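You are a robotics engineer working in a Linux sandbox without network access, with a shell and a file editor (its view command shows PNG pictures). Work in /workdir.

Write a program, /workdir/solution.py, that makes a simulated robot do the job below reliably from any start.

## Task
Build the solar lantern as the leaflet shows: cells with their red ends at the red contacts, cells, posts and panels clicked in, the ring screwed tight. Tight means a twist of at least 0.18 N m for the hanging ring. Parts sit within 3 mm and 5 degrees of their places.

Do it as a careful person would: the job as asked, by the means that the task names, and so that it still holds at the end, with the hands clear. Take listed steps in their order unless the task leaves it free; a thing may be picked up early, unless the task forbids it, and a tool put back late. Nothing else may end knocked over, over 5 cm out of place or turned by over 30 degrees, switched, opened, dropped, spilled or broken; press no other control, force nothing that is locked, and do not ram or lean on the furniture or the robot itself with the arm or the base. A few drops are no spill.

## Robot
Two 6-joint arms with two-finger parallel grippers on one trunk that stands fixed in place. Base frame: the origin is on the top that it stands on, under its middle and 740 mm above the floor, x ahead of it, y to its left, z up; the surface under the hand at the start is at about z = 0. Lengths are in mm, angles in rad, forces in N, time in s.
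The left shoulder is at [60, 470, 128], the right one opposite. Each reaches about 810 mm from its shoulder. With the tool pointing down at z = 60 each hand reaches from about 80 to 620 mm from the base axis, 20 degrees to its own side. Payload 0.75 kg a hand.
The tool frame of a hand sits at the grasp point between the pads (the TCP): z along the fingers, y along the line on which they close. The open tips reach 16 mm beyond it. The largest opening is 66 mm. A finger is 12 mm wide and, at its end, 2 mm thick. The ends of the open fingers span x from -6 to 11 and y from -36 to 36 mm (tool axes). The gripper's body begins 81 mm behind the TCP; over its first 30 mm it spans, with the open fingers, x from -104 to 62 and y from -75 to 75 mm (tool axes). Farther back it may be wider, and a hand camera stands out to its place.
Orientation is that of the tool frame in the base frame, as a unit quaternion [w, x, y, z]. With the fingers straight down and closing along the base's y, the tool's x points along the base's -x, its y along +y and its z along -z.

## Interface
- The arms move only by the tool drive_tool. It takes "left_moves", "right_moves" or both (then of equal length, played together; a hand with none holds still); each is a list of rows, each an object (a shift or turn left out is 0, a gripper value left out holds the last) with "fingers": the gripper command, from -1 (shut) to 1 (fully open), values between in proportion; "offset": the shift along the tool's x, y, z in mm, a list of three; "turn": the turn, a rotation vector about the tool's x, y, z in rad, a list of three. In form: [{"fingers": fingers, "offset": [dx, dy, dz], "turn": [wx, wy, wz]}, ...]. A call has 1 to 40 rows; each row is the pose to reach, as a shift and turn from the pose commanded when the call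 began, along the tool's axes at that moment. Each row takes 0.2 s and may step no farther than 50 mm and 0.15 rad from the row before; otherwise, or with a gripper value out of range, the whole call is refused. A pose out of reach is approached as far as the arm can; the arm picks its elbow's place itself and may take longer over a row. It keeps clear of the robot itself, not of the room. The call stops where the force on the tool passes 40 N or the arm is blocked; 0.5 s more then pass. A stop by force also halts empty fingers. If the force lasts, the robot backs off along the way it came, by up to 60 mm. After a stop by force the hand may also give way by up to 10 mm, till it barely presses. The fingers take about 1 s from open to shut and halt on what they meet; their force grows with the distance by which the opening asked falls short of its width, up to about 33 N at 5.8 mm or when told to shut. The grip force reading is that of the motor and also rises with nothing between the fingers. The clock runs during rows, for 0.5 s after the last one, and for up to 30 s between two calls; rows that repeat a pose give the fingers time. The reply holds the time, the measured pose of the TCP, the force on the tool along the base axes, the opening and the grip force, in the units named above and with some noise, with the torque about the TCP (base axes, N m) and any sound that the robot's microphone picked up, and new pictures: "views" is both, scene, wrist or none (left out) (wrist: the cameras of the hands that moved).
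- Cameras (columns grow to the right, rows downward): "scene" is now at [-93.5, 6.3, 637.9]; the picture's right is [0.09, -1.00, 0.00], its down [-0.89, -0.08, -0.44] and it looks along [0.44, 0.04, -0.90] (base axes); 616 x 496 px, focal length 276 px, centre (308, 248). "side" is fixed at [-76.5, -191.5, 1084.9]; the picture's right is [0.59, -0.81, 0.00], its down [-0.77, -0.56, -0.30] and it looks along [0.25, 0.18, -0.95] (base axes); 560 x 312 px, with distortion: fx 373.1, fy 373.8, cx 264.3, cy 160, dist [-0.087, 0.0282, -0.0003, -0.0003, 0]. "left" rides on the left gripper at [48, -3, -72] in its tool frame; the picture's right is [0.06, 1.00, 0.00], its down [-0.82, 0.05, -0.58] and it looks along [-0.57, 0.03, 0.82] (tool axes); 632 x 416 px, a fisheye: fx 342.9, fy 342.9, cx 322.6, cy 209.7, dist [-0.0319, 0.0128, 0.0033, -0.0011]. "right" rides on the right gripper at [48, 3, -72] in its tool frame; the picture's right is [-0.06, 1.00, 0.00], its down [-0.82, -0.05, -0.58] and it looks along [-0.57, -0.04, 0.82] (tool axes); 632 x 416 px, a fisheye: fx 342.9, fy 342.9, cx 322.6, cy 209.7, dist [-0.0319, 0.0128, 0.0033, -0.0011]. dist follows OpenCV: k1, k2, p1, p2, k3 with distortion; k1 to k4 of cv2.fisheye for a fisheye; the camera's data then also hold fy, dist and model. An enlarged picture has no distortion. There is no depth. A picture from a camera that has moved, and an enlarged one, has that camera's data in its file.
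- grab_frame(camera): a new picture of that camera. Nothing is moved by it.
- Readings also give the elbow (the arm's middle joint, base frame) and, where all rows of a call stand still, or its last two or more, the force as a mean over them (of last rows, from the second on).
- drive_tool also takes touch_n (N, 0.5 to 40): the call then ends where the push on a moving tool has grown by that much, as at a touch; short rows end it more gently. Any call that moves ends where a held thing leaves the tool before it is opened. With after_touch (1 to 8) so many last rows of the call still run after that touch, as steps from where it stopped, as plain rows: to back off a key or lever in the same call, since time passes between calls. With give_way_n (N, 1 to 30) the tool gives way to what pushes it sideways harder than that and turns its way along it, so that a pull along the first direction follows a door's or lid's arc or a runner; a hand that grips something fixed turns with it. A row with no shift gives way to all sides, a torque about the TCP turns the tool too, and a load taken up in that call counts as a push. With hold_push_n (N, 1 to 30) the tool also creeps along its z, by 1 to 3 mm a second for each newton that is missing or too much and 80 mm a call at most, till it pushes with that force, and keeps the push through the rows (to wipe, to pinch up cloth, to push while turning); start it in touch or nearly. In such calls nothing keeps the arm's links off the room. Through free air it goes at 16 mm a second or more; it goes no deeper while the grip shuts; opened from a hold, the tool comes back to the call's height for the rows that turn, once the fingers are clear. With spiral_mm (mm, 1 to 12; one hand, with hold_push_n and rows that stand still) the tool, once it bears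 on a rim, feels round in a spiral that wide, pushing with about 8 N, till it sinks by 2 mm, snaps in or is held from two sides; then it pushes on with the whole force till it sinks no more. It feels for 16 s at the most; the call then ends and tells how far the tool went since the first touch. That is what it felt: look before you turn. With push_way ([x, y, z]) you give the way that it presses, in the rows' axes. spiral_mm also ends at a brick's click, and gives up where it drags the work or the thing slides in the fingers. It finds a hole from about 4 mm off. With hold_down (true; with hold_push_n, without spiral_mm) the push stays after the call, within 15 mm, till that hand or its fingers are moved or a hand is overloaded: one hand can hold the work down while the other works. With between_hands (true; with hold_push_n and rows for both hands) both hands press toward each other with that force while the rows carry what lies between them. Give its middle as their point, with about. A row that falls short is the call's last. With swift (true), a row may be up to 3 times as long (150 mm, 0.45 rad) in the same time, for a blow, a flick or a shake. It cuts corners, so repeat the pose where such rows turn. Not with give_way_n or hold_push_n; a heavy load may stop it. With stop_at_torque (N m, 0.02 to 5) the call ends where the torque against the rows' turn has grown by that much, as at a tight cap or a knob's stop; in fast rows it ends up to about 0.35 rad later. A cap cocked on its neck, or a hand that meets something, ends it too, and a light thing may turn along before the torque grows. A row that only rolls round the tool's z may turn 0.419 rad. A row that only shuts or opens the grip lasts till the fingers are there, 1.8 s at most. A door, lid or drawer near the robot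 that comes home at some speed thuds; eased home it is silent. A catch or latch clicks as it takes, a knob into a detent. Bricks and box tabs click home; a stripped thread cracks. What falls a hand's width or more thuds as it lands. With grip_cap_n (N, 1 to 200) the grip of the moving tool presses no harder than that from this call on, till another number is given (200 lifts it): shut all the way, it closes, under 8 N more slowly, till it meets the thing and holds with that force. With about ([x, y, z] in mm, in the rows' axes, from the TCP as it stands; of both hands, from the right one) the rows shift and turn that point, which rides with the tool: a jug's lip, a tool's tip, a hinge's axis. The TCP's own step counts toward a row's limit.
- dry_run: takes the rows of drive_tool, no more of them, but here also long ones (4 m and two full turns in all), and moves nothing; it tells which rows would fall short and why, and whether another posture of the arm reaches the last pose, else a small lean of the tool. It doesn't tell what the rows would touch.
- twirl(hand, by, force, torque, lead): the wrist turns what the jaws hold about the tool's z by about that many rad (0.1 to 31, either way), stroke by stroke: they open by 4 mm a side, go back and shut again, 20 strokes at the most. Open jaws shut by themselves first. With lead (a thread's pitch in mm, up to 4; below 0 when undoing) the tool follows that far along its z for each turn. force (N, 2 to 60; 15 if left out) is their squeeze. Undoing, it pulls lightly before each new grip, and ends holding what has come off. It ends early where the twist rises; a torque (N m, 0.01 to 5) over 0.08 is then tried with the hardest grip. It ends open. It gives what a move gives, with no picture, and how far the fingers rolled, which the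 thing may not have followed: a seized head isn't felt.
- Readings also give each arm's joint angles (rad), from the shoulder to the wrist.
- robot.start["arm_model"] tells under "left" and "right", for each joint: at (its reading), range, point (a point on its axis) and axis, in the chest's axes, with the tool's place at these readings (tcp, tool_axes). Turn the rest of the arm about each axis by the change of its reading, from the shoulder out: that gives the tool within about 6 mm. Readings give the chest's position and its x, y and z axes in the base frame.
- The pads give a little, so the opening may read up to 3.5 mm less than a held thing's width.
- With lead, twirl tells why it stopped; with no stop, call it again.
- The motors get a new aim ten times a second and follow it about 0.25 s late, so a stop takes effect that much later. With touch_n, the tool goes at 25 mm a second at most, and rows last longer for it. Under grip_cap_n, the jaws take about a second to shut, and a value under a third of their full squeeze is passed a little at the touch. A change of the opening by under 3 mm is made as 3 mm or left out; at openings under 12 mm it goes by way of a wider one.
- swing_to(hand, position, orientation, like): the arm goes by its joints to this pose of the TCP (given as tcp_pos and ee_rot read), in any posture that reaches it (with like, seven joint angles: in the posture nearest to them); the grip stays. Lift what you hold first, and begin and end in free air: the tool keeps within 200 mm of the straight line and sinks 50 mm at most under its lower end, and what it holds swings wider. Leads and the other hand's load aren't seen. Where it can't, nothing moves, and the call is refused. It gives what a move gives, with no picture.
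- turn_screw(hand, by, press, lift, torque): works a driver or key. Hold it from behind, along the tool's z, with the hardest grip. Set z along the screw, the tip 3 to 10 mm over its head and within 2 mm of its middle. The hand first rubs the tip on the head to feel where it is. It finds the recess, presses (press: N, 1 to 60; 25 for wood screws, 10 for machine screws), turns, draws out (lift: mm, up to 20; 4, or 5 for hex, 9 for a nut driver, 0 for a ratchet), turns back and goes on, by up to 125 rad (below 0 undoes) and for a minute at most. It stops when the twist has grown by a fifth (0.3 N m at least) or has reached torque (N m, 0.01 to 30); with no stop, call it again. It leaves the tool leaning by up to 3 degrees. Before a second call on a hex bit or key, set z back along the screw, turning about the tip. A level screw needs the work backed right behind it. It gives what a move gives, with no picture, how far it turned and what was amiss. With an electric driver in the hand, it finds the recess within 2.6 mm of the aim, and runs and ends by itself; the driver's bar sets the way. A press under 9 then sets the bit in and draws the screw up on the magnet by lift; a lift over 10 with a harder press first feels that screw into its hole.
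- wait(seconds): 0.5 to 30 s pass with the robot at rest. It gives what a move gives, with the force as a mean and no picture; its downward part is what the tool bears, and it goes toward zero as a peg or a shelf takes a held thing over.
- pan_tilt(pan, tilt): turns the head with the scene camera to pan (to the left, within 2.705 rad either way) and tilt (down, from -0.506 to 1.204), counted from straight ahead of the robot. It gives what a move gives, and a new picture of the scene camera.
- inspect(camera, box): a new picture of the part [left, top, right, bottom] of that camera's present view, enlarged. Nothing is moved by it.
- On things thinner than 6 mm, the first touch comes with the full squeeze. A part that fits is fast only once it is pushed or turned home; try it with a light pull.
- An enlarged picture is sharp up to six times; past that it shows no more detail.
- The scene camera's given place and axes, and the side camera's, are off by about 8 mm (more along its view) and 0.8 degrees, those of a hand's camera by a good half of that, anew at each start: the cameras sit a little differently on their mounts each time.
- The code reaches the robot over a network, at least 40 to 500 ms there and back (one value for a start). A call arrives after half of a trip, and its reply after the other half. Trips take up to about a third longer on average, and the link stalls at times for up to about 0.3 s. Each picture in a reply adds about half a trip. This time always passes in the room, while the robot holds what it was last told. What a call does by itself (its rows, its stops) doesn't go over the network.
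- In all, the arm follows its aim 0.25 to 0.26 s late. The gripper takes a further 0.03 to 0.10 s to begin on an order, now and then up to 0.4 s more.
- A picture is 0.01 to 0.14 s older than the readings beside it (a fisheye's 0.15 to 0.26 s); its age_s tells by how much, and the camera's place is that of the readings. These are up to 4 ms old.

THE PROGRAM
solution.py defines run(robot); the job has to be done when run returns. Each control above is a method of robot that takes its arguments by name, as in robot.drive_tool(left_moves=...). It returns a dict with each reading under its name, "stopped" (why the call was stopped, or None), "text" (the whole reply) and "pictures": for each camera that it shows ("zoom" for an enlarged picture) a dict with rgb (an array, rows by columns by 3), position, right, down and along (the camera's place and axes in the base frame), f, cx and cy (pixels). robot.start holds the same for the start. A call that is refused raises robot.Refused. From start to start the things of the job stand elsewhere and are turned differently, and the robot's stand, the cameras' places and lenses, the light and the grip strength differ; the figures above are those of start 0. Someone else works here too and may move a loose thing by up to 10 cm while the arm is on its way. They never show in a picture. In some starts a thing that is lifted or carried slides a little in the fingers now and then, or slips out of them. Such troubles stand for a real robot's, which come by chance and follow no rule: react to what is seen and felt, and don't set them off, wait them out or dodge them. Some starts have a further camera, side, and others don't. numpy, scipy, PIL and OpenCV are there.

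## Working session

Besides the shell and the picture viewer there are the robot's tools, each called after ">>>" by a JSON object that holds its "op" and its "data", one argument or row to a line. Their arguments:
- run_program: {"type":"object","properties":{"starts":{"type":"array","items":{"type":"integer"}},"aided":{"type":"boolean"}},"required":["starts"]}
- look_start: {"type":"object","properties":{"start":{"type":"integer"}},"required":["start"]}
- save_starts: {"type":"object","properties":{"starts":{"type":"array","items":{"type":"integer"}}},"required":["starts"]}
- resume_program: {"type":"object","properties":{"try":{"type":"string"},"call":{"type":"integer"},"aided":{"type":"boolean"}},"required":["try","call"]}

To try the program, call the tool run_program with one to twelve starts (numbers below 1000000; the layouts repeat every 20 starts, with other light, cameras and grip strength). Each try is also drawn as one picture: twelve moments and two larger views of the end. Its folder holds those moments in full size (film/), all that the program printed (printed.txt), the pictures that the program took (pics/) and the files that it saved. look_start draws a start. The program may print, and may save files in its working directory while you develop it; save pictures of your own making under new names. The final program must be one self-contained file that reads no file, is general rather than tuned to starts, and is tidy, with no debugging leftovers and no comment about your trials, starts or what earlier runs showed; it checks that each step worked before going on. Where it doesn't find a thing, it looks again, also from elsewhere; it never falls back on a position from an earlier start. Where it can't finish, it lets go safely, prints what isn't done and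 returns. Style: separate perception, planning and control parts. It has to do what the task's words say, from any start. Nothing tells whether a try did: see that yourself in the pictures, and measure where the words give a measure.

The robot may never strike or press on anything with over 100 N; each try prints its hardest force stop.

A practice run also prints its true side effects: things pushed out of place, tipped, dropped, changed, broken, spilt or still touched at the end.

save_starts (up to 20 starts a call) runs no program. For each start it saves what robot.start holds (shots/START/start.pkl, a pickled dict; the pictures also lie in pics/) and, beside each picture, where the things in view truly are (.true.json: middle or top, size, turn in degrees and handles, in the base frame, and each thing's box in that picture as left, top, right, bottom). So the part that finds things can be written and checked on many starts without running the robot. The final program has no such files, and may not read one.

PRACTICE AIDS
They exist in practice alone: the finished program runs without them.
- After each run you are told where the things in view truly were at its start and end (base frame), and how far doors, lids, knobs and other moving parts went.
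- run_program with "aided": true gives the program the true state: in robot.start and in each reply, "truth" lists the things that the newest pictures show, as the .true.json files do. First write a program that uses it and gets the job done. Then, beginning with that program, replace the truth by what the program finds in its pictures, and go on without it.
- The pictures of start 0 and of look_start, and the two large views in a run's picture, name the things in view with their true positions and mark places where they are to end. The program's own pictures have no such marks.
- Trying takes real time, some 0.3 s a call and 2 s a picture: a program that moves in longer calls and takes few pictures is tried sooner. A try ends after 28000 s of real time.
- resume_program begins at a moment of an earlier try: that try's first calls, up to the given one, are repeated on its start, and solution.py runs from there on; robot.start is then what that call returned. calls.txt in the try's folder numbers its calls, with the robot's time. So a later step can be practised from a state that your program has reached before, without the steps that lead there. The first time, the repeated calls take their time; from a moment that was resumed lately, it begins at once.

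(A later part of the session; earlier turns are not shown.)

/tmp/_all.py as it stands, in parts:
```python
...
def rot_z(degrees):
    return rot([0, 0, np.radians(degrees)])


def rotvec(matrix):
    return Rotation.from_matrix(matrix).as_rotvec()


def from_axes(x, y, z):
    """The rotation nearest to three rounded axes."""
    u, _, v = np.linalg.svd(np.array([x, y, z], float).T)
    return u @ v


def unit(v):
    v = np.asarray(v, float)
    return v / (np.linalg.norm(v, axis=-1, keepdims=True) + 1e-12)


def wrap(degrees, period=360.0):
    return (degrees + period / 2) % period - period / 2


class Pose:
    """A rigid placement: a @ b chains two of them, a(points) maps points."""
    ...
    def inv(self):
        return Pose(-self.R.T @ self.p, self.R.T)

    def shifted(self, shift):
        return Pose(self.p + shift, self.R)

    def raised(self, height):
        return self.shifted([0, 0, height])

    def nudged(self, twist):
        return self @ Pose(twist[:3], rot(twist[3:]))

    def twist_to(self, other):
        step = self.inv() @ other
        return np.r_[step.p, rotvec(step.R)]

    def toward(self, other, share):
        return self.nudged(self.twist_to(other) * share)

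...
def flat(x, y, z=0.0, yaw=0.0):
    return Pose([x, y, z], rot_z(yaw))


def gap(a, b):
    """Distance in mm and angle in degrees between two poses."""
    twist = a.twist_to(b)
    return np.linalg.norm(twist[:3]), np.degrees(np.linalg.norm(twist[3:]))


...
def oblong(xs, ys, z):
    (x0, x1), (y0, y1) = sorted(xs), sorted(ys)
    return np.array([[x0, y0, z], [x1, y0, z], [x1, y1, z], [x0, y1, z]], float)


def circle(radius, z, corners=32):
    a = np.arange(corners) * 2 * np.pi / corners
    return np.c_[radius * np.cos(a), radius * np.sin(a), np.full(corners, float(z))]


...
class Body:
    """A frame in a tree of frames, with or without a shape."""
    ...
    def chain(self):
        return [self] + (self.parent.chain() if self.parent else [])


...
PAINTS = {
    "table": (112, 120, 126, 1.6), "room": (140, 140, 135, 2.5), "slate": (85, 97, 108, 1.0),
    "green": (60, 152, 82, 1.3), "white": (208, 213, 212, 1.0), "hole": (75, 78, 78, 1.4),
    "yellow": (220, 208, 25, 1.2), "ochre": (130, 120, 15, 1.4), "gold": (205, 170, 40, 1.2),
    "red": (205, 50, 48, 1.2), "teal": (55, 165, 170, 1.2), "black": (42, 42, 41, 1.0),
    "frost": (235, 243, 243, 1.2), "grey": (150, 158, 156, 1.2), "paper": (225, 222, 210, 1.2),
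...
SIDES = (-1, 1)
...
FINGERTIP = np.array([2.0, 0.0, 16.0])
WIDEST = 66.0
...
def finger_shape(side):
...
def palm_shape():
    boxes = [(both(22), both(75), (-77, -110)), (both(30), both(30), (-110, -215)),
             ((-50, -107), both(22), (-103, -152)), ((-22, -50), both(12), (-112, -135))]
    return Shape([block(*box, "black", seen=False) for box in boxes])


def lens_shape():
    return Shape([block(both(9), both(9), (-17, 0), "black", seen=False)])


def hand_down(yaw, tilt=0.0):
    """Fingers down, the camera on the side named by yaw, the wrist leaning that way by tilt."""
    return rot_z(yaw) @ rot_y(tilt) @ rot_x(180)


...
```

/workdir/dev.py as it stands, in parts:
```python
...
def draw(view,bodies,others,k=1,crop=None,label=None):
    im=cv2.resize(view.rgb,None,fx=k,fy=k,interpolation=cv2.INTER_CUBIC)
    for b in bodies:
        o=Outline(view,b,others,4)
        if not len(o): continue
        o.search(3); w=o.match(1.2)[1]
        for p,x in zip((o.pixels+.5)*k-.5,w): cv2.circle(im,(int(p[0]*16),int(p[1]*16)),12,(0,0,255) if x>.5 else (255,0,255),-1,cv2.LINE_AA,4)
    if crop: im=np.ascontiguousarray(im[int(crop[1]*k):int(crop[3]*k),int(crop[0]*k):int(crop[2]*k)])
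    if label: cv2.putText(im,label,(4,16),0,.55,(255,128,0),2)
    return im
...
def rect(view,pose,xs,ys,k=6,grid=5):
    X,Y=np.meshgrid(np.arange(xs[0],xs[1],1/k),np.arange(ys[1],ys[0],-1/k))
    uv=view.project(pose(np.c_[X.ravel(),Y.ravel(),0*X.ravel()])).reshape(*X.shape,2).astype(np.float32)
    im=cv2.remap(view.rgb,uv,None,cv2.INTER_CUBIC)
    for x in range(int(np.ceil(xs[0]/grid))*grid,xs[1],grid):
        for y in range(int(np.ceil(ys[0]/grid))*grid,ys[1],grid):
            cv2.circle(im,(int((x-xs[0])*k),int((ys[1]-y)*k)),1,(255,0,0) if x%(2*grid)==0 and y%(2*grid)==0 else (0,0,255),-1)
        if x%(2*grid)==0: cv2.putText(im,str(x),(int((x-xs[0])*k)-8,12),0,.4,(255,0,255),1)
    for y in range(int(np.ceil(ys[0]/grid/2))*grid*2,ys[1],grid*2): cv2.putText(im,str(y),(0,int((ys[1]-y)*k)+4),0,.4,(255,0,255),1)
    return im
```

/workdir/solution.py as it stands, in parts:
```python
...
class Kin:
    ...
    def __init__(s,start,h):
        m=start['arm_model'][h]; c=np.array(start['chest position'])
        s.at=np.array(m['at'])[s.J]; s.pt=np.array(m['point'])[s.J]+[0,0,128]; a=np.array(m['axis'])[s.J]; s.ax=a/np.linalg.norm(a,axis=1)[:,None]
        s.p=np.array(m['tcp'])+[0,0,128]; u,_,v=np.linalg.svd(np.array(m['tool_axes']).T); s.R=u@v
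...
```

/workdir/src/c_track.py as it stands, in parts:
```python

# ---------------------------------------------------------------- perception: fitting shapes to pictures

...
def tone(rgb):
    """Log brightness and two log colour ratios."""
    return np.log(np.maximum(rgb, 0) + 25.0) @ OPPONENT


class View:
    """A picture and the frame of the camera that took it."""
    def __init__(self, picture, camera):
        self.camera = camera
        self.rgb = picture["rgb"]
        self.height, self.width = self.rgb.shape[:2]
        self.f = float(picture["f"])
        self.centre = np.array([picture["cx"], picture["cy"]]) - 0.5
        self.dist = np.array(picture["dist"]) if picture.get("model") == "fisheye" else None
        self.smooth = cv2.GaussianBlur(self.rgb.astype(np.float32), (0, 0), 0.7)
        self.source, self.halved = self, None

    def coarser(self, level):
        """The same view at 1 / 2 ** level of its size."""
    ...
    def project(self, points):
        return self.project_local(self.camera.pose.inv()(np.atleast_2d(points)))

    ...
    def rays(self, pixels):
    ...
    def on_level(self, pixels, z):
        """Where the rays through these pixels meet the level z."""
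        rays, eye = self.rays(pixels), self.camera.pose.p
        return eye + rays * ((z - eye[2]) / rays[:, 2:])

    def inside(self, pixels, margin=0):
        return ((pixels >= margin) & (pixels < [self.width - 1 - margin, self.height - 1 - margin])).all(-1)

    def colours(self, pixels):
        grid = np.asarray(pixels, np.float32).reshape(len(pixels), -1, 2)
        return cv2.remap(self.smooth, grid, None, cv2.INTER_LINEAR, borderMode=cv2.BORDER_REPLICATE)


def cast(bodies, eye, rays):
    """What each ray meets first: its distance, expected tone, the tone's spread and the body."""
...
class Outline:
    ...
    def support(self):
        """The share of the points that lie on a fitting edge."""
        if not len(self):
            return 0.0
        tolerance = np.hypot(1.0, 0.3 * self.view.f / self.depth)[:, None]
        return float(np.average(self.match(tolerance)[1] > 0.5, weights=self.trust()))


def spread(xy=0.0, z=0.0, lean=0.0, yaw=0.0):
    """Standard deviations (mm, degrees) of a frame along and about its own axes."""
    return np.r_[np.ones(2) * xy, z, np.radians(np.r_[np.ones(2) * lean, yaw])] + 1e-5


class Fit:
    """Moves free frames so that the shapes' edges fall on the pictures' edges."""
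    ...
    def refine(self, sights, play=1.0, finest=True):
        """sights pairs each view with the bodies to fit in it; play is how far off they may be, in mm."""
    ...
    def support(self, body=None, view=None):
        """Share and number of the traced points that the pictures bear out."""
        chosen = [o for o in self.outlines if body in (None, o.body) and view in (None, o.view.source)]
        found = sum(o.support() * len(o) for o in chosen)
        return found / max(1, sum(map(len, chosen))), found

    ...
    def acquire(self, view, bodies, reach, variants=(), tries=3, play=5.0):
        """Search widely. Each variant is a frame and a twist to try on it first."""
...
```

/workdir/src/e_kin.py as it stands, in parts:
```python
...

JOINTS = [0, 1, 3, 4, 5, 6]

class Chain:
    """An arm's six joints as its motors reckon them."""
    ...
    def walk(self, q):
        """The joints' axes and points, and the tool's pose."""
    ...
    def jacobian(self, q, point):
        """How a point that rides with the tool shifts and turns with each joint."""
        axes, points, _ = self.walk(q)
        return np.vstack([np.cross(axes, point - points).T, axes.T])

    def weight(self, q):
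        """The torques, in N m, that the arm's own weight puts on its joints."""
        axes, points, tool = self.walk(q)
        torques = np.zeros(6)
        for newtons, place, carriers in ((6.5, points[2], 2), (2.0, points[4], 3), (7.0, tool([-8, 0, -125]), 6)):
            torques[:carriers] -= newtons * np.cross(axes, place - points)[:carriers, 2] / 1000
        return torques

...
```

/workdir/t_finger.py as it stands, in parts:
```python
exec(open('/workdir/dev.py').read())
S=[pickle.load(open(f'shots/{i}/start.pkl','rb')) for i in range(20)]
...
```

```bash
cd /workdir; cat >> src/e_kin.py <<'E'


class Hand:
    """Where one gripper truly is: the chain, its calibration, and the latest correction by sight."""

    def __init__(self, side, start):
        self.side = side
        self.chain = Chain(start["arm_model"][side], np.array(start["chest position"]))
        self.offsets, self.flex = np.zeros(6), np.zeros(6)
        self.q, self.width, self.load = self.chain.zero, WIDEST, None
        self.frame = Body(local=self.chain.tip)
        self.tool = Body(palm_shape(), parent=self.frame)
        self.camera = Body(lens_shape(), self.chain.tip.inv() @ camera_pose(start["pictures"][side]), self.tool)
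        self.fingers = [Body(finger_shape(s), parent=self.tool) for s in SIDES]
        self.bodies = [self.tool, self.camera] + self.fingers
        self.update(self.q, WIDEST)

    @property
    def foot(self):
        return self.chain.points[0] * [1, 1, 0]

    def error(self, q):
        return self.offsets + self.flex * self.chain.weight(q)

    def update(self, q, width):
        self.q, self.width = q, width
        self.frame.local = self.chain.pose(q + self.error(q))
        for s, finger in zip(SIDES, self.fingers):
            finger.local = Pose([0, s * width / 2, 0])

    def pose_at(self, q):
        return self.chain.pose(q + self.error(q)) @ self.tool.local

    def joints_for(self, pose, near=None):
        """The motor angles that put the tool at this pose, or None."""
        true = self.chain.solve(pose @ self.tool.local.inv(), None if near is None else near + self.offsets)
        return None if true is None else true - self.error(true - self.offsets)

    def leeway(self, q):
        """How far, in rad, a posture is from the joints' limits, a straight wrist and a jutting elbow."""
        if q is None:
            return -1.0
        elbow = self.chain.walk(q + self.offsets)[1][2]
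        jut = (elbow[1] - self.foot[1]) * np.sign(self.foot[1])
        limits = self.chain.limits
        return min(np.min(q - limits[:, 0]), np.min(limits[:, 1] - q), q[4] - 0.3, (ELBOW_ROOM - jut) / 300)

    def pieces(self, pose, width=None, loaded=True):
        """The shapes and poses of the gripper, and of its load, with the tool at this pose."""
        width = self.width if width is None else width
        pieces = [(self.tool.shape, pose), (self.camera.shape, pose @ self.camera.local)]
        pieces += [(finger.shape, pose @ Pose([0, s * width / 2, 0])) for s, finger in zip(SIDES, self.fingers)]
        if loaded and self.load:
            pieces.append((self.load.shape, pose @ self.load.local))
        return pieces

    def azimuth(self, point):
        """The direction, in degrees, from the shoulder to a point."""
        return np.degrees(np.arctan2(point[1] - self.foot[1], point[0] - self.foot[0]))


# ---------------------------------------------------------------- planning: room, routes and grips


class Room:
    """Everything that a hand has to keep clear of."""

    def __init__(self, bodies):
        self.things = [(body.shape, body.pose.inv(), body.centre, body.pose(body.shape.skin)) for body in bodies]

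    def clearance(self, pieces, enough=15.0):
        least = enough
        for shape, pose in pieces:
            corners, centre, into_piece = pose(shape.vertices), pose(shape.centre), pose.inv()
            low, high = corners.min(0) - enough, corners.max(0) + enough
            least = min(least, corners[:, 2].min())
            for other, into_other, middle, skin in self.things:
                if np.linalg.norm(middle - centre) < shape.radius + other.radius + enough:
                    near = skin[((skin > low) & (skin < high)).all(1)]
                    if len(near):
                        least = min(least, shape.clearance(into_piece(near)).min())
                    least = min(least, other.clearance(into_other(corners)).min())
        return least


def stride(a, b):
    """The length of a step between two poses, with a turn counted at 200 mm a radian."""
    distance, angle = gap(a, b)
    return max(distance, 200 * np.radians(angle))


def straight(hand, q, goal):
    """Postures along a straight line from posture q to a pose; None if it leaves the arm's reach."""
    start, path = hand.pose_at(q), [q]
    for share in np.linspace(0, 1, int(stride(start, goal) / 8) + 2)[1:]:
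        path.append(hand.joints_for(start.toward(goal, share), path[-1]))
        if path[-1] is None:
            return None
    return path


def plan_route(hand, room, goal, margin=12.0):
    """Postures from the present one to the goal: up as far as need be, across, and down."""
    ends = [(hand.q, hand.tool.pose), (hand.joints_for(goal), goal)]
    if hand.leeway(ends[1][0]) < 0:
        return None
    least = min([margin] + [room.clearance(hand.pieces(pose)) - 1.5 for _, pose in ends])

    def clear(path, wanted):
        return (all(hand.leeway(q) > min(0, hand.leeway(hand.q)) - 0.02 for q in path)
                and all(room.clearance(hand.pieces(hand.pose_at(q))) >= wanted for q in path))

    def climb(q, pose, height):
        if height <= pose.p[2]:
            return [q]
        for outward in (0, 50, 110):
            above = pose.shifted(rot_z(hand.azimuth(pose.p)) @ [outward, 0, height - pose.p[2]])
            path = straight(hand, q, above)
            if path and clear(path[::2], least):
                return path
        return None

    lowest = min(pose.p[2] for _, pose in ends)
    for height in np.arange(lowest, max(lowest + 100, 360), 25):
        up, down = (climb(q, pose, height) for q, pose in ends)
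        if up and down:
            count = int(np.abs(down[-1] - up[-1]) @ [30, 25, 20, 12, 12, 7]) + 3
            across = list(np.linspace(up[-1], down[-1], count))
            if clear(across, least) and clear(across[2:-2], margin):
                return up + across[1:-1] + down[::-1]
    return None


def ease(hand, room, stations):
    """How well the hand fits at each (pose, opening) of a list: more is better, below 0 it doesn't."""
    q, leeway = None, 0.25
    for pose, _ in stations:
        q = hand.joints_for(pose, q)
        leeway = min(leeway, hand.leeway(q))
        if leeway < 0.01:
            return -1.0
    clearance = min(room.clearance(hand.pieces(pose, width, loaded=False), 8.0) for pose, width in stations)
    return -1.0 if clearance < 0.2 else np.sqrt(clearance) + 4 * leeway - 0.15 * abs(q[3]) - 0.05 * abs(q[5])


def backed(pose, distance):
    return pose @ Pose([0, 0, -distance])


@dataclass
class Grasp:
    hand: Hand
    grip: Pose      # the tool in the part's frame
    take: Pose      # the turn that relabels the part's frame before it is taken
    put: Pose       # the turn of the part in its seat
    merit: float


def plan_grasps(hand, room, part, seat):
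    """The ways in which this hand can take a part and put it on its seat, best first."""
    kind, grasps = part.kind, []

    def taking(tool):
        wide = min(kind.width + 12, WIDEST)
        return [(tool, wide), (tool.raised(25), kind.width), (backed(tool, 20), wide), (backed(tool, 45), WIDEST)]

    def putting(tool):
        loose = kind.width + 4
        return [(tool, loose), (backed(tool, 15), loose), (tool.raised(kind.entry + 10), kind.width)]

    for grip in kind.grips:
        best = []
        for place, stations in ((part.pose, taking), (seat, putting)):
            options = [(ease(hand, room, stations(place @ Pose(R=R) @ grip)), Pose(R=R)) for R in kind.alike]
            best.append(max(options, key=lambda option: option[0]))
            if best[-1][0] < 0:
                break
        else:
            grasps.append(Grasp(hand, grip, best[0][1], best[1][1], best[0][0] + best[1][0]))
    return sorted(grasps, key=lambda grasp: -grasp.merit)


def gaze(hand, point, yaw, tilt, distance):
    """The tool's pose that shows a point in the camera's free half, just beyond the fingertips."""
    R = hand_down(yaw, tilt)
    return Pose(point - R @ (hand.camera.local.p * [1, 0, 1] + distance * unit([-0.38, 0, 1])), R)
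E
sed -i 's/^JOINTS = \[0, 1, 3, 4, 5, 6\]/JOINTS = [0, 1, 3, 4, 5, 6]\nELBOW_ROOM = 60.0/' src/e_kin.py
cat > src/f_arm.py <<'E'


# ---------------------------------------------------------------- control

STIFFNESS = np.array([43.0, 265.0, 227.0, 78.0, 37.0, 10.4])    # N m per rad
DRAG = np.array([4.5, 0.3, 0.3, 2.0, 1.3, 3.7]) / 1000          # rad of lag from friction without load
NOTCH = 0.0008                                                  # half a step of a motor, in rad


class Setback(Exception):
    """Something did not go as planned."""


class Link:
    """Calls the robot, and keeps the hands' models abreast of its readings."""

    def __init__(self, robot):
        self.robot = robot
        self.hands = [Hand(side, robot.start) for side in ("left", "right")]
        self.clicks = 0
        self.reply = robot.start

    def call(self, name, **arguments):
        try:
            reply = getattr(self.robot, name)(**arguments)
        except self.robot.Refused as refusal:
            raise Setback(f"{name} was refused: {refusal}") from refusal
        self.clicks += reply["text"].lower().count("click")
        if "left_tcp_pos" in reply:
            self.reply = reply
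            for hand in self.hands:
                w, *xyz = reply[f"{hand.side}_ee_rot"]
                pose = Pose(reply[f"{hand.side}_tcp_pos"], Rotation.from_quat([*xyz, w]).as_matrix())
                angles = np.array(reply[f"{hand.side}_joint angles"])[JOINTS]
                q = hand.chain.solve(pose, angles)
                hand.update(angles if q is None else q, reply[f"{hand.side}_grip_width"])
        return reply


class Arm:
    """Drives one soft arm, aiming each joint ahead of its goal by what weight and friction cost it."""

    def __init__(self, link, hand):
        self.link, self.hand, self.chain = link, hand, hand.chain
        self.way = np.ones(6)
        self.bias = np.zeros((2, 6))
        self.aim = hand.q - self.chain.weight(hand.q) / STIFFNESS
        self.in_step = False

    def lag(self, q, way):
        sag = self.chain.weight(q) / STIFFNESS
        return sag - way * (DRAG + 0.56 * np.abs(sag)) + np.where(way > 0, *self.bias)

    def synchronise(self):
        """After a stop the commanded pose is uncertain; in free air, command it outright."""
        if not self.in_step:
            self.aim = self.hand.q - self.chain.weight(self.hand.q) / STIFFNESS
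            pose = self.chain.pose(self.aim)
            *xyz, w = Rotation.from_matrix(pose.R).as_quat().tolist()
            like = np.insert(self.aim, 2, 0.0).tolist()
            self.link.call("swing_to", hand=self.hand.side, position=pose.p.tolist(), orientation=[w, *xyz], like=like)
            self.in_step = True

    def send(self, aims, **options):
        """Play a list of joint aims, one a row. Returns why it was stopped, or None."""
        while aims:
            origin, rows = self.chain.pose(self.aim), []
            for aim in aims[:40]:
                twist = origin.twist_to(self.chain.pose(aim))
                if np.linalg.norm(twist[3:]) > 2.9:
                    break
                rows.append({"offset": twist[:3].tolist(), "turn": twist[3:].tolist()})
            reply = self.link.call("drive_tool", **{f"{self.hand.side}_moves": rows}, **options)
            if reply["stopped"]:
                self.aim, self.in_step = self.hand.q - self.chain.weight(self.hand.q) / STIFFNESS, False
                return reply["stopped"]
            self.aim, aims = aims[len(rows) - 1], aims[len(rows):]
        return None

    def spaced(self, aims, pace):
        """Fill in aims so that no step is longer than pace."""
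        filled = [self.aim]
        for aim in aims:
            count = int(stride(self.chain.pose(filled[-1]), self.chain.pose(aim)) / pace) + 1
            filled += list(np.linspace(filled[-1], aim, count + 1)[1:])
        return filled[1:]

    def follow(self, path, pace=24.0, free=True, **options):
        """Go along a list of postures, easing in and out. In free air the misses teach the lag."""
        poses = [self.chain.pose(q) for q in path]
        lengths = np.cumsum([0] + [stride(a, b) + 1e-6 for a, b in zip(poses, poses[1:])])
        marks, step = [0.0], 0.0
        while marks[-1] < lengths[-1]:
            step = min(pace, 2 * step + 4, 0.45 * (lengths[-1] - marks[-1]) + 0.8)
            marks.append(marks[-1] + step)
        postures = np.array([np.interp(marks[1:], lengths, angles) for angles in np.transpose(path)]).T
        sent, driven, aims = self.hand.q, np.zeros(6, bool), [self.aim]
        for q in postures:
            moving = (np.abs(q - sent) > NOTCH) | (driven & ((q - sent) * self.way > 0))
            self.way = np.where(moving, np.sign(q - sent), self.way)
            sent, driven = np.where(moving, q, sent), driven | moving
            aims.append(np.where(moving, q - self.lag(q, self.way), aims[-1]))
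        stopped = self.send(self.spaced(aims[1:], 29.0) + aims[-1:], **options)
        if free and not stopped:
            miss = np.clip(self.hand.q - sent, -0.008, 0.008) * driven
            self.bias = np.clip(self.bias + 0.7 * miss * [self.way > 0, self.way < 0], -0.02, 0.02)
        return stopped

    def slide(self, goal, pace=10.0, free=True, **options):
        """Move the tool straight to a pose."""
        path = straight(self.hand, self.hand.q, goal)
        if path is None or self.hand.leeway(path[-1]) < -0.05:
            raise Setback("a pose is out of reach")
        return self.follow(path, pace, free, **options)

    def travel(self, room, goal):
        self.synchronise()
        if stride(self.hand.tool.pose, goal) > 120:
            self.hand.tool.local = Pose()
        route = plan_route(self.hand, room, goal)
        if route is None:
            raise Setback("there is no free route")
        stopped = self.follow(route, 20.0 if self.hand.load else 26.0)
        if stopped:
            raise Setback(f"the arm was stopped: {stopped}")

    def settle(self, goal, point, tolerance=0.8):
        """Bring the tool to a pose so that a point, given in its frame, is level with its goal and just over it."""
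        for _ in range(3):
            if np.linalg.norm(self.hand.tool.pose(point) - goal(point)) < tolerance and gap(self.hand.tool.pose, goal)[1] < 0.6:
                break
            self.slide(goal)
        self.trim(goal, point)

    def trim(self, goal, point):
        """Take out the last sideways miss of a point, and the miss in yaw, with the wrist's finer steps."""
        for _ in range(3):
            pose = self.hand.tool.pose
            miss = np.r_[(goal(point) - pose(point))[:2], rotvec(goal.R @ pose.R.T)[2]]
            if np.linalg.norm(miss[:2]) < 0.25 and abs(miss[2]) < 0.004:
                break
            J = self.chain.jacobian(self.hand.q + self.hand.offsets, pose(point))[[0, 1, 5], 3:]
            step = np.clip(np.linalg.solve(J, miss), -0.02, 0.02)
            self.follow([self.hand.q, self.hand.q + np.r_[0, 0, 0, step]])

    def press(self, force, point):
        """Push straight down at a point, given in the tool's frame, and keep pushing."""
        q = self.hand.q
        twist = self.chain.jacobian(q + self.hand.offsets, self.hand.tool.pose(point))[2] * -force / 1000 / STIFFNESS
        pushing = np.abs(twist) > NOTCH
        self.way = np.where(pushing, np.sign(twist), self.way)
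        aim = np.where(pushing, q - self.lag(q, self.way) + twist, self.aim)
        return self.send(self.spaced([aim], 3.0) + [aim] * 2)

    def relax(self):
        """Take the force off the tool without moving it."""
        aim = self.hand.q - self.chain.weight(self.hand.q) / STIFFNESS
        self.send(self.spaced([aim], 6.0))

    def jaws(self, width, **options):
        command = float(np.clip(2 * width / WIDEST - 1, -1, 1))
        self.link.call("drive_tool", **{f"{self.hand.side}_moves": [{"fingers": command}]}, **options)
        return self.hand.width
E
cat > src/d_find.py <<'E'


# ---------------------------------------------------------------- perception: cameras and their calibration

TABLE_GREY = np.array([135.0, 140.0, 142.0])


def camera_pose(picture):
    return Pose(picture["position"], from_axes(picture["right"], picture["down"], picture["along"]))


class Camera:
    """One of the robot's cameras, with its colours balanced on the bare table."""

    def __init__(self, link, name, body):
        self.link, self.name, self.body = link, name, body
        self.whole = View(link.robot.start["pictures"][name], body)
        self.gain = np.ones(3)

    def balance(self, around, others):
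        view = self.view()
        points = np.array(around) * [1, 1, 0] + np.vstack([circle(r, 0) for r in (80, 95, 110)])
        pixels = view.project(points)
        bare = view.inside(pixels, 3) & (cast(others, self.body.pose.p, view.rays(pixels))[3] < 0)
        if bare.sum() > 10:
            self.gain = self.gain * TABLE_GREY / np.median(view.colours(pixels[bare])[:, 0], axis=0)

    def view(self, points=None, margin=12):
        """A new picture, enlarged to the given points if that shows them better."""
        box = None
        if points is not None:
            size = np.array([self.whole.width, self.whole.height])
            pixels = np.clip(self.whole.project(points), 0, size)
            middle, half = (pixels.min(0) + pixels.max(0)) / 2, np.maximum(np.ptp(pixels, axis=0) / 2 + margin, 40)
            box = np.r_[np.maximum(middle - half, 0), np.minimum(middle + half, size)].astype(int)
        if box is None or max(box[2:] - box[:2]) > 440:
            picture = self.link.call("grab_frame", camera=self.name)["pictures"][self.name]
        else:
            picture = self.link.call("inspect", camera=self.name, box=box.tolist())["pictures"]["zoom"]
        return View(dict(picture, rgb=picture["rgb"] * self.gain), self.body)


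def corners_of(bodies):
    return np.vstack([body.pose(body.shape.vertices) for body in bodies])


@dataclass
class Sighting:
    """Where a frame that carries a camera was seen to be, relative to a landmark."""
    hand: object
    q: np.ndarray
    landmark: Body
    frame: Pose
    camera: Pose
    whitening: np.ndarray


class Calibration:
    """Finds the joints' offsets and the cameras' mounts from sightings of things that lie flat."""

    ARM_SPREAD = np.r_[np.radians([3, 3, 3, 3, 3, 3]), 0.003, 0.003, 0.01, spread(4, 5, 0.5, 0.5)]

    def __init__(self, hands, scene):
        self.hands, self.scene = hands, scene
        self.given = [hand.camera.local for hand in hands] + [scene.local]
        self.values = np.zeros(36)
        self.sightings, self.tips = [], []

    def add(self, fit, hand, landmark):
        """Keep a fit whose first free frame was the hand's tool, or the scene camera if hand is None."""
        slop = spread(0.3, 0.3, 0.07, 0.07) if hand else spread(0.3, 0.5, 0.02, 0.03)
        whitening = np.linalg.cholesky(np.linalg.inv(fit.covariance[:6, :6] + np.diag(slop ** 2))).T
        self.sightings.append(Sighting(hand, hand and hand.q, landmark, landmark.pose.inv() @ fit.nodes[0].pose,
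                                       hand.camera.local if hand else Pose(), whitening))

    def add_fingers(self, hand):
        """Keep where the hand's camera, as it is mounted now, sees the fingertips."""
        tips = FINGERTIP + [[0, s * WIDEST / 2, 0] for s in SIDES]
        self.tips.append((hand, tips, hand.camera.local.inv()(tips)))

    def apply(self, values):
        for hand, given, own in zip(self.hands, self.given, values[:30].reshape(2, 15)):
            hand.offsets, hand.flex[[1, 2, 4]] = own[:6], own[6:9]
            hand.camera.local = given.nudged(own[9:])
        self.scene.local = self.given[2].nudged(values[30:36])

    def solve(self):
        """Returns each sighting's miss, in standard deviations."""
        landmarks = list({s.landmark: None for s in self.sightings})
        starts = [landmark.pose for landmark in landmarks]
        scale = np.r_[self.ARM_SPREAD, self.ARM_SPREAD, spread(8, 14, 0.9, 0.9), np.tile([60, 60, 0.3], len(starts))]

        def misses(scaled):
            values = scaled * scale
            self.apply(values)
            for landmark, start, (x, y, yaw) in zip(landmarks, starts, values[36:].reshape(-1, 3)):
                landmark.place(start.nudged([x, y, 0, 0, 0, yaw]))
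            rows = []
            for s in self.sightings:
                eye = s.hand.chain.pose(s.q + s.hand.error(s.q)) @ s.hand.camera.local if s.hand else self.scene.pose
                rows.append(s.whitening @ (s.landmark.pose @ s.frame).twist_to(eye @ s.camera.inv()))
            rows += [(hand.camera.local(seen) - tips).ravel() / 0.3 for hand, tips, seen in self.tips]
            return np.concatenate(rows + [scaled])

        result = least_squares(misses, np.r_[self.values, np.zeros(3 * len(starts))] / scale,
                               loss="soft_l1", f_scale=2.5, max_nfev=25, ftol=1e-4)
        rest = misses(result.x)
        self.values = (result.x * scale)[:36]
        for hand in self.hands:
            hand.tool.local = Pose()
            hand.update(hand.q, hand.width)
        return np.linalg.norm(rest[:6 * len(self.sightings)].reshape(-1, 6), axis=1) / np.sqrt(6)


# ---------------------------------------------------------------- perception: finding things


class Part(Body):
    def __init__(self, kind, pose):
        super().__init__(kind.shape, pose)
        self.kind = kind


def likeness(tones, wanted):
    """From 0 to 1, how like the wanted tones these are."""
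    chroma = 0.13 + 0.3 * np.linalg.norm(wanted[..., 1:], axis=-1)
    miss = tones - wanted
    return np.exp(-0.5 * ((miss[..., 0] / 0.3) ** 2 + (miss[..., 1:] ** 2).sum(-1) / chroma ** 2))


def filling(view, body, others):
    """How well the colours inside a body's outline match its paints, and how few pixels show it."""
    pixels = view.project(body.pose(body.shape.vertices))
    low, high = np.maximum(pixels.min(0), 0), np.minimum(pixels.max(0), [view.width - 1, view.height - 1])
    if (high - low).min() < 3:
        return 0.0
    grid = np.stack(np.meshgrid(*np.linspace(low, high, 36).T), -1).reshape(-1, 2)
    _, wanted, _, met = cast([body] + [b for b in others if b is not body], view.camera.pose.p, view.rays(grid))
    if (met == 0).sum() < 10:
        return 0.0
    return float(likeness(tone(view.colours(grid[met == 0])[:, 0]), wanted[met == 0]).mean())


def spot_colour(view, kind, level, count):
    """Places at a level where a blob of the kind's key paint, of about its size, shows."""
    size = np.sqrt(np.sort(np.ptp(kind.shape.vertices, axis=0))[:2].prod()) * view.f / abs(view.camera.pose.p[2] - level)
    small = view.coarser(int(np.clip(np.log2(size / 8), 0, 3)))
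    sigma = 0.4 * size * small.f / view.f
    like = likeness(tone(small.smooth), tone(0.9 * np.array(PAINTS[kind.key][:3]))).astype(np.float32)
    blob = cv2.GaussianBlur(like, (0, 0), sigma) - cv2.GaussianBlur(like, (0, 0), 2.2 * sigma)
    rows, columns = np.nonzero((blob == cv2.dilate(blob, np.ones((int(3 * sigma) | 1,) * 2, np.uint8))) & (blob > 0.03))
    best = np.argsort(-blob[rows, columns])[:count]
    return small.on_level(np.c_[columns[best], rows[best]], level) if len(best) else []


def yaw_variants(body, angles):
    """Twists that turn a body about the vertical."""
    return [(body, np.r_[0, 0, 0, body.pose.R[2] * np.radians(a)]) for a in angles if a]


def recognise(view, part, others, doubt=0.7):
    """Fit a part that lies about where it is placed, turned any way; returns how well it matches."""
    kind = part.kind
    length = np.ptp(kind.shape.vertices, axis=0)[:2].max()
    step = np.clip(700 / length, 8, 22)
    angles = wrap(np.arange(0, min(kind.period, 180), step), max(1, min(kind.period, 180)))
    scale = view.f / np.linalg.norm(part.centre - view.camera.pose.p)
    free = {part: spread(40, doubt, 1.5, 90 if kind.period else 0)}
    fit = Fit(free, others).acquire(view, [part], (10 + 0.6 * kind.shape.radius) * scale, yaw_variants(part, angles))
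    if kind.period > 180:
        poses = [part.local, part.local @ flat(0, 0, 0, 180)]
        part.local = max(poses, key=lambda pose: redness(view, part, pose))
        fit = Fit(free, others).refine([(view, [part])], 2.0)
    return fit.support()[0] * np.sqrt(filling(view, part, others))


def redness(view, part, pose):
    """How red the picture is where the part's red pieces would be."""
    pieces = [solid.vertices.mean(0) for solid in part.shape.solids if solid.paint in ("red", "rust")]
    return tone(view.colours(view.project(pose(pieces)))[:, 0])[:, 1].mean()


def find_parts(views, kind, others, doubt=0.7):
    """All things of a kind in these views, as (match, part), best first."""
    found = []
    level = kind.rest + np.median(kind.shape.skin[:, 2])
    for view in views:
        for place in spot_colour(view, kind, level, 7):
            if not (-80 < place[0] < 420 and abs(place[1]) < 480):
                continue
            part = Part(kind, flat(place[0], place[1], kind.rest))
            match = recognise(view, part, others, doubt)
            if match > 0.2 and view.inside(view.project(corners_of([part]))).all():
                found.append((match, part))
    distinct = []
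    for match, part in sorted(found, key=lambda entry: -entry[0]):
        if all(part.shape.clearance(other.pose.inv()(part.pose(part.shape.skin))).min() > 3 for _, other in distinct):
            distinct.append((match, part))
    return distinct
E
python3 - <<'E'
p='/workdir/src/c_track.py'; s=open(p).read()
s=s.replace('''        self.rgb = picture["rgb"]
        self.height, self.width = self.rgb.shape[:2]''','''        self.rgb = np.asarray(picture["rgb"], np.float32)
        self.height, self.width = self.rgb.shape[:2]''').replace("cv2.GaussianBlur(self.rgb.astype(np.float32), (0, 0), 0.7)","cv2.GaussianBlur(self.rgb, (0, 0), 0.7)")
open(p,'w').write(s)
p='/workdir/dev.py'; s=open(p).read()
s=s.replace("im=cv2.resize(view.rgb,None","im=cv2.resize(np.clip(view.rgb,0,255).astype(np.uint8),None").replace("im=cv2.remap(view.rgb,uv","im=cv2.remap(np.clip(view.rgb,0,255).astype(np.uint8),uv")
open(p,'w').write(s)
E
cat > build.py <<'E'
import glob,sys
src=''.join(open(f).read() for f in sorted(glob.glob('/workdir/src/[a-y]_*.py')))
for extra in sys.argv[1:]: src+='\n\n'+open('/workdir/'+extra).read()
open('/workdir/solution.py','w').write(src)
compile(src,'solution.py','exec'); print(len(src.splitlines()),'lines')
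E
cat > x_tiles.py <<'E'
import pickle
def run(robot):
    link=Link(robot); arms=[Arm(link,h) for h in link.hands]
    room=Room([])
    for a in arms:
        s=np.sign(a.hand.foot[1]); a.travel(room,Pose([340,430*s,240],hand_down(a.hand.azimuth([340,430*s])+180)))
    r=link.call('pan_tilt',pan=0,tilt=1.15)
    p=r['pictures']['scene']; body=Body(local=camera_pose(p)); cam=Camera(link,'scene',body)
    out={'whole':p,'truth':r.get('truth'),'tiles':[]}
    for y in (-250,0,250):
        pts=np.vstack([oblong((-30,340),(y-170,y+170),z) for z in (0,100)])
        px=np.clip(cam.whole.project(pts),0,[616,496]); box=np.r_[px.min(0),px.max(0)].astype(int).tolist()
        out['tiles'].append(link.call('inspect',camera='scene',box=box)['pictures']['zoom'])
    pickle.dump(out,open('tiles.pkl','wb'))
E
python3 build.py x_tiles.py
```

```text
1353 lines
```

>>> {"op": "run_program", "data": {
  "starts": [2,3,5,11,13,16],
  "aided": true
}}

```text
start 2: the program ran to its end; ended at 13 s after 8 calls; force stops 0; side effects: none; picture: runs/008_start2/film.png
truly, at the start (base frame, mm): lantern base middle [216.0, 5.0, 80.0], turned -110.0 degrees; lantern deck middle [105.0, -210.0, 22.0], turned -90.0 degrees; led column middle [255.0, -330.0, 36.0], turned -90.0 degrees; mirror cone middle [195.0, -330.0, 15.0], turned -90.0 degrees; wide frosted pane middle [194.0, 336.0, 50.0], turned -90.0 degrees; narrow frosted pane middle [195.0, 226.0, 50.0], turned -90.0 degrees; wide frosted pane middle [254.0, 337.0, 50.0], turned -90.0 degrees; narrow frosted pane middle [255.0, 227.0, 50.0], turned -90.0 degrees; lantern roof middle [230.0, -210.0, 20.0], turned -90.0 degrees; red seal middle [130.0, -330.0, 12.0], turned -90.0 degrees; lantern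 cell middle [33.0, 335.0, 20.0], turned -90.0 degrees; lantern cell middle [34.0, 225.0, 20.0], turned -90.0 degrees; corner post middle [113.0, 356.0, 55.0], turned -90.0 degrees; corner post middle [113.0, 306.0, 55.0], turned -90.0 degrees; corner post middle [114.0, 256.0, 55.0], turned -90.0 degrees; corner post middle [114.0, 206.0, 55.0], turned -90.0 degrees
truly, at the end (base frame, mm): lantern base middle [216.0, 5.0, 80.0], turned -110.0 degrees; lantern deck middle [105.0, -210.0, 22.0], turned -90.0 degrees; led column middle [255.0, -330.0, 36.0], turned -90.0 degrees; mirror cone middle [195.0, -330.0, 15.0], turned -90.0 degrees; wide frosted pane middle [194.0, 336.0, 50.0], turned -90.0 degrees; narrow frosted pane middle [195.0, 226.0, 50.0], turned -90.0 degrees; wide frosted pane middle [254.0, 337.0, 50.0], turned -90.0 degrees; narrow frosted pane middle [255.0, 227.0, 50.0], turned -90.0 degrees; lantern roof middle [230.0, -210.0, 20.0], turned -90.0 degrees; red seal middle [130.0, -330.0, 12.0], turned -90.0 degrees; lantern cell middle [33.0, 335.0, 20.0], turned -90.0 degrees; lantern cell middle [34.0, 225.0, 20.0], turned -90.0 degrees; corner post middle [113.0, 356.0, 55.0], turned -90.0 degrees; corner post middle [113.0, 306.0, 55.0], turned -90.0 degrees; corner post middle [114.0, 256.0, 55.0], turned -90.0 degrees; corner post middle [114.0, 206.0, 55.0], turned -90.0 degrees

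start 3: the program ran to its end; ended at 10 s after 8 calls; force stops 0; side effects: none; picture: runs/008_start3/film.png
truly, at the start (base frame, mm): lantern base middle [207.0, 27.0, 80.0], turned -92.0 degrees; lantern deck middle [105.0, -210.0, 22.0], turned -90.0 degrees; led column middle [255.0, -330.0, 36.0], turned -90.0 degrees; mirror cone middle [195.0, -330.0, 15.0], turned -90.0 degrees; wide frosted pane middle [208.0, 331.0, 50.0], turned -91.0 degrees; narrow frosted pane middle [207.0, 221.0, 50.0], turned -91.0 degrees; wide frosted pane middle [268.0, 330.0, 50.0], turned -91.0 degrees; narrow frosted pane middle [267.0, 220.0, 50.0], turned -91.0 degrees; lantern roof middle [230.0, -210.0, 20.0], turned -90.0 degrees; red seal middle [130.0, -330.0, 12.0], turned -90.0 degrees; lantern cell middle [47.0, 333.0, 20.0], turned -91.0 degrees; lantern cell middle [45.0, 223.0, 20.0], turned -91.0 degrees; corner post middle [127.0, 352.0, 55.0], turned -91.0 degrees; corner post middle [126.0, 302.0, 55.0], turned -91.0 degrees; corner post middle [126.0, 252.0, 55.0], turned -91.0 degrees; corner post middle [125.0, 202.0, 55.0], turned -91.0 degrees
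truly, at the end (base frame, mm): lantern base middle [207.0, 27.0, 80.0], turned -92.0 degrees; lantern deck middle [105.0, -210.0, 22.0], turned -90.0 degrees; led column middle [255.0, -330.0, 36.0], turned -90.0 degrees; mirror cone middle [195.0, -330.0, 15.0], turned -90.0 degrees; wide frosted pane middle [208.0, 331.0, 50.0], turned -91.0 degrees; narrow frosted pane middle [207.0, 221.0, 50.0], turned -91.0 degrees; wide frosted pane middle [268.0, 330.0, 50.0], turned -91.0 degrees; narrow frosted pane middle [267.0, 220.0, 50.0], turned -91.0 degrees; lantern roof middle [230.0, -210.0, 20.0], turned -90.0 degrees; red seal middle [130.0, -330.0, 12.0], turned -90.0 degrees; lantern cell middle [47.0, 333.0, 20.0], turned -91.0 degrees; lantern cell middle [45.0, 223.0, 20.0], turned -91.0 degrees; corner post middle [127.0, 352.0, 55.0], turned -91.0 degrees; corner post middle [126.0, 302.0, 55.0], turned -91.0 degrees; corner post middle [126.0, 252.0, 55.0], turned -91.0 degrees; corner post middle [125.0, 202.0, 55.0], turned -91.0 degrees

start 5: the program ran to its end; ended at 13 s after 8 calls; force stops 0; side effects: none; picture: runs/008_start5/film.png
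truly, at the start (base frame, mm): lantern base middle [196.0, 21.0, 80.0], turned -101.0 degrees; lantern deck middle [105.0, -210.0, 22.0], turned -90.0 degrees; led column middle [255.0, -330.0, 36.0], turned -90.0 degrees; mirror cone middle [195.0, -330.0, 15.0], turned -90.0 degrees; wide frosted pane middle [220.0, 337.0, 50.0], turned -91.0 degrees; narrow frosted pane middle [218.0, 227.0, 50.0], turned -91.0 degrees; wide frosted pane middle [280.0, 336.0, 50.0], turned -91.0 degrees; narrow frosted pane middle [278.0, 226.0, 50.0], turned -91.0 degrees; lantern roof middle [230.0, -210.0, 20.0], turned -90.0 degrees; red seal middle [130.0, -330.0, 12.0], turned -90.0 degrees; lantern cell middle [58.0, 341.0, 20.0], turned -91.0 degrees; lantern cell middle [56.0, 231.0, 20.0], turned -91.0 degrees; corner post middle [139.0, 359.0, 55.0], turned -91.0 degrees; corner post middle [138.0, 309.0, 55.0], turned -91.0 degrees; corner post middle [137.0, 259.0, 55.0], turned -91.0 degrees; corner post middle [136.0, 209.0, 55.0], turned -91.0 degrees
truly, at the end (base frame, mm): lantern base middle [196.0, 21.0, 80.0], turned -101.0 degrees; lantern deck middle [105.0, -210.0, 22.0], turned -90.0 degrees; led column middle [255.0, -330.0, 36.0], turned -90.0 degrees; mirror cone middle [195.0, -330.0, 15.0], turned -90.0 degrees; wide frosted pane middle [220.0, 337.0, 50.0], turned -91.0 degrees; narrow frosted pane middle [218.0, 227.0, 50.0], turned -91.0 degrees; wide frosted pane middle [280.0, 336.0, 50.0], turned -91.0 degrees; narrow frosted pane middle [278.0, 226.0, 50.0], turned -91.0 degrees; lantern roof middle [230.0, -210.0, 20.0], turned -90.0 degrees; red seal middle [130.0, -330.0, 12.0], turned -90.0 degrees; lantern cell middle [58.0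, 341.0, 20.0], turned -91.0 degrees; lantern cell middle [56.0, 231.0, 20.0], turned -91.0 degrees; corner post middle [139.0, 359.0, 55.0], turned -91.0 degrees; corner post middle [138.0, 309.0, 55.0], turned -91.0 degrees; corner post middle [137.0, 259.0, 55.0], turned -91.0 degrees; corner post middle [136.0, 209.0, 55.0], turned -91.0 degrees

start 11: the program ran to its end; ended at 12 s after 8 calls; force stops 0; side effects: none; picture: runs/008_start11/film.png
truly, at the start (base frame, mm): lantern base middle [214.0, -15.0, 80.0], turned -100.0 degrees; lantern deck middle [105.0, -210.0, 22.0], turned -90.0 degrees; led column middle [255.0, -330.0, 36.0], turned -90.0 degrees; mirror cone middle [195.0, -330.0, 15.0], turned -90.0 degrees; wide frosted pane middle [223.0, 336.0, 50.0], turned -86.0 degrees; narrow frosted pane middle [230.0, 226.0, 50.0], turned -86.0 degrees; wide frosted pane middle [282.0, 339.0, 50.0], turned -86.0 degrees; narrow frosted pane middle [289.0, 230.0, 50.0], turned -86.0 degrees; lantern roof middle [230.0, -210.0, 20.0], turned -90.0 degrees; red seal middle [130.0, -330.0, 12.0], turned -90.0 degrees; lantern cell middle [62.0, 325.0, 20.0], turned -86.0 degrees; lantern cell middle [69.0, 216.0, 20.0], turned -86.0 degrees; corner post middle [140.0, 350.0, 55.0], turned -86.0 degrees; corner post middle [143.0, 300.0, 55.0], turned -86.0 degrees; corner post middle [146.0, 251.0, 55.0], turned -86.0 degrees; corner post middle [150.0, 201.0, 55.0], turned -86.0 degrees
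truly, at the end (base frame, mm): lantern base middle [214.0, -15.0, 80.0], turned -100.0 degrees; lantern deck middle [105.0, -210.0, 22.0], turned -90.0 degrees; led column middle [255.0, -330.0, 36.0], turned -90.0 degrees; mirror cone middle [195.0, -330.0, 15.0], turned -90.0 degrees; wide frosted pane middle [223.0, 336.0, 50.0], turned -86.0 degrees; narrow frosted pane middle [230.0, 226.0, 50.0], turned -86.0 degrees; wide frosted pane middle [282.0, 339.0, 50.0], turned -86.0 degrees; narrow frosted pane middle [289.0, 230.0, 50.0], turned -86.0 degrees; lantern roof middle [230.0, -210.0, 20.0], turned -90.0 degrees; red seal middle [130.0, -330.0, 12.0], turned -90.0 degrees; lantern cell middle [62.0, 325.0, 20.0], turned -86.0 degrees; lantern cell middle [69.0, 216.0, 20.0], turned -86.0 degrees; corner post middle [140.0, 350.0, 55.0], turned -86.0 degrees; corner post middle [143.0, 300.0, 55.0], turned -86.0 degrees; corner post middle [146.0, 251.0, 55.0], turned -86.0 degrees; corner post middle [150.0, 201.0, 55.0], turned -86.0 degrees

start 13: the program ran to its end; ended at 9 s after 8 calls; force stops 0; side effects: none; picture: runs/008_start13/film.png
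truly, at the start (base frame, mm): lantern base middle [201.0, 8.0, 80.0], turned -106.0 degrees; lantern deck middle [105.0, -210.0, 22.0], turned -90.0 degrees; led column middle [255.0, -330.0, 36.0], turned -90.0 degrees; mirror cone middle [195.0, -330.0, 15.0], turned -90.0 degrees; wide frosted pane middle [208.0, 335.0, 50.0], turned -87.0 degrees; narrow frosted pane middle [213.0, 225.0, 50.0], turned -87.0 degrees; wide frosted pane middle [268.0, 338.0, 50.0], turned -87.0 degrees; narrow frosted pane middle [273.0, 228.0, 50.0], turned -87.0 degrees; lantern roof middle [230.0, -210.0, 20.0], turned -90.0 degrees; red seal middle [130.0, -330.0, 12.0], turned -90.0 degrees; lantern cell middle [47.0, 327.0, 20.0], turned -87.0 degrees; lantern cell middle [52.0, 217.0, 20.0], turned -87.0 degrees; corner post middle [126.0, 351.0, 55.0], turned -87.0 degrees; corner post middle [128.0, 301.0, 55.0], turned -87.0 degrees; corner post middle [131.0, 251.0, 55.0], turned -87.0 degrees; corner post middle [133.0, 201.0, 55.0], turned -87.0 degrees
truly, at the end (base frame, mm): lantern base middle [201.0, 8.0, 80.0], turned -106.0 degrees; lantern deck middle [105.0, -210.0, 22.0], turned -90.0 degrees; led column middle [255.0, -330.0, 36.0], turned -90.0 degrees; mirror cone middle [195.0, -330.0, 15.0], turned -90.0 degrees; wide frosted pane middle [208.0, 335.0, 50.0], turned -87.0 degrees; narrow frosted pane middle [213.0, 225.0, 50.0], turned -87.0 degrees; wide frosted pane middle [268.0, 338.0, 50.0], turned -87.0 degrees; narrow frosted pane middle [273.0, 228.0, 50.0], turned -87.0 degrees; lantern roof middle [230.0, -210.0, 20.0], turned -90.0 degrees; red seal middle [130.0, -330.0, 12.0], turned -90.0 degrees; lantern cell middle [47.0, 327.0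, 20.0], turned -87.0 degrees; lantern cell middle [52.0, 217.0, 20.0], turned -87.0 degrees; corner post middle [126.0, 351.0, 55.0], turned -87.0 degrees; corner post middle [128.0, 301.0, 55.0], turned -87.0 degrees; corner post middle [131.0, 251.0, 55.0], turned -87.0 degrees; corner post middle [133.0, 201.0, 55.0], turned -87.0 degrees

start 16: the program ran to its end; ended at 10 s after 8 calls; force stops 0; side effects: none; picture: runs/008_start16/film.png
truly, at the start (base frame, mm): lantern base middle [233.0, 6.0, 80.0], turned -106.0 degrees; lantern deck middle [105.0, -210.0, 22.0], turned -90.0 degrees; led column middle [255.0, -330.0, 36.0], turned -90.0 degrees; mirror cone middle [195.0, -330.0, 15.0], turned -90.0 degrees; wide frosted pane middle [200.0, 332.0, 50.0], turned -89.0 degrees; narrow frosted pane middle [201.0, 222.0, 50.0], turned -89.0 degrees; wide frosted pane middle [260.0, 333.0, 50.0], turned -89.0 degrees; narrow frosted pane middle [261.0, 223.0, 50.0], turned -89.0 degrees; lantern roof middle [230.0, -210.0, 20.0], turned -90.0 degrees; red seal middle [130.0, -330.0, 12.0], turned -90.0 degrees; lantern cell middle [39.0, 330.0, 20.0], turned -89.0 degrees; lantern cell middle [40.0, 220.0, 20.0], turned -89.0 degrees; corner post middle [119.0, 351.0, 55.0], turned -89.0 degrees; corner post middle [119.0, 301.0, 55.0], turned -89.0 degrees; corner post middle [120.0, 251.0, 55.0], turned -89.0 degrees; corner post middle [120.0, 201.0, 55.0], turned -89.0 degrees
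truly, at the end (base frame, mm): lantern base middle [233.0, 6.0, 80.0], turned -106.0 degrees; lantern deck middle [105.0, -210.0, 22.0], turned -90.0 degrees; led column middle [255.0, -330.0, 36.0], turned -90.0 degrees; mirror cone middle [195.0, -330.0, 15.0], turned -90.0 degrees; wide frosted pane middle [200.0, 332.0, 50.0], turned -89.0 degrees; narrow frosted pane middle [201.0, 222.0, 50.0], turned -89.0 degrees; wide frosted pane middle [260.0, 333.0, 50.0], turned -89.0 degrees; narrow frosted pane middle [261.0, 223.0, 50.0], turned -89.0 degrees; lantern roof middle [230.0, -210.0, 20.0], turned -90.0 degrees; red seal middle [130.0, -330.0, 12.0], turned -90.0 degrees; lantern cell middle [39.0, 330.0, 20.0], turned -89.0 degrees; lantern cell middle [40.0, 220.0, 20.0], turned -89.0 degrees; corner post middle [119.0, 351.0, 55.0], turned -89.0 degrees; corner post middle [119.0, 301.0, 55.0], turned -89.0 degrees; corner post middle [120.0, 251.0, 55.0], turned -89.0 degrees; corner post middle [120.0, 201.0, 55.0], turned -89.0 degrees
```

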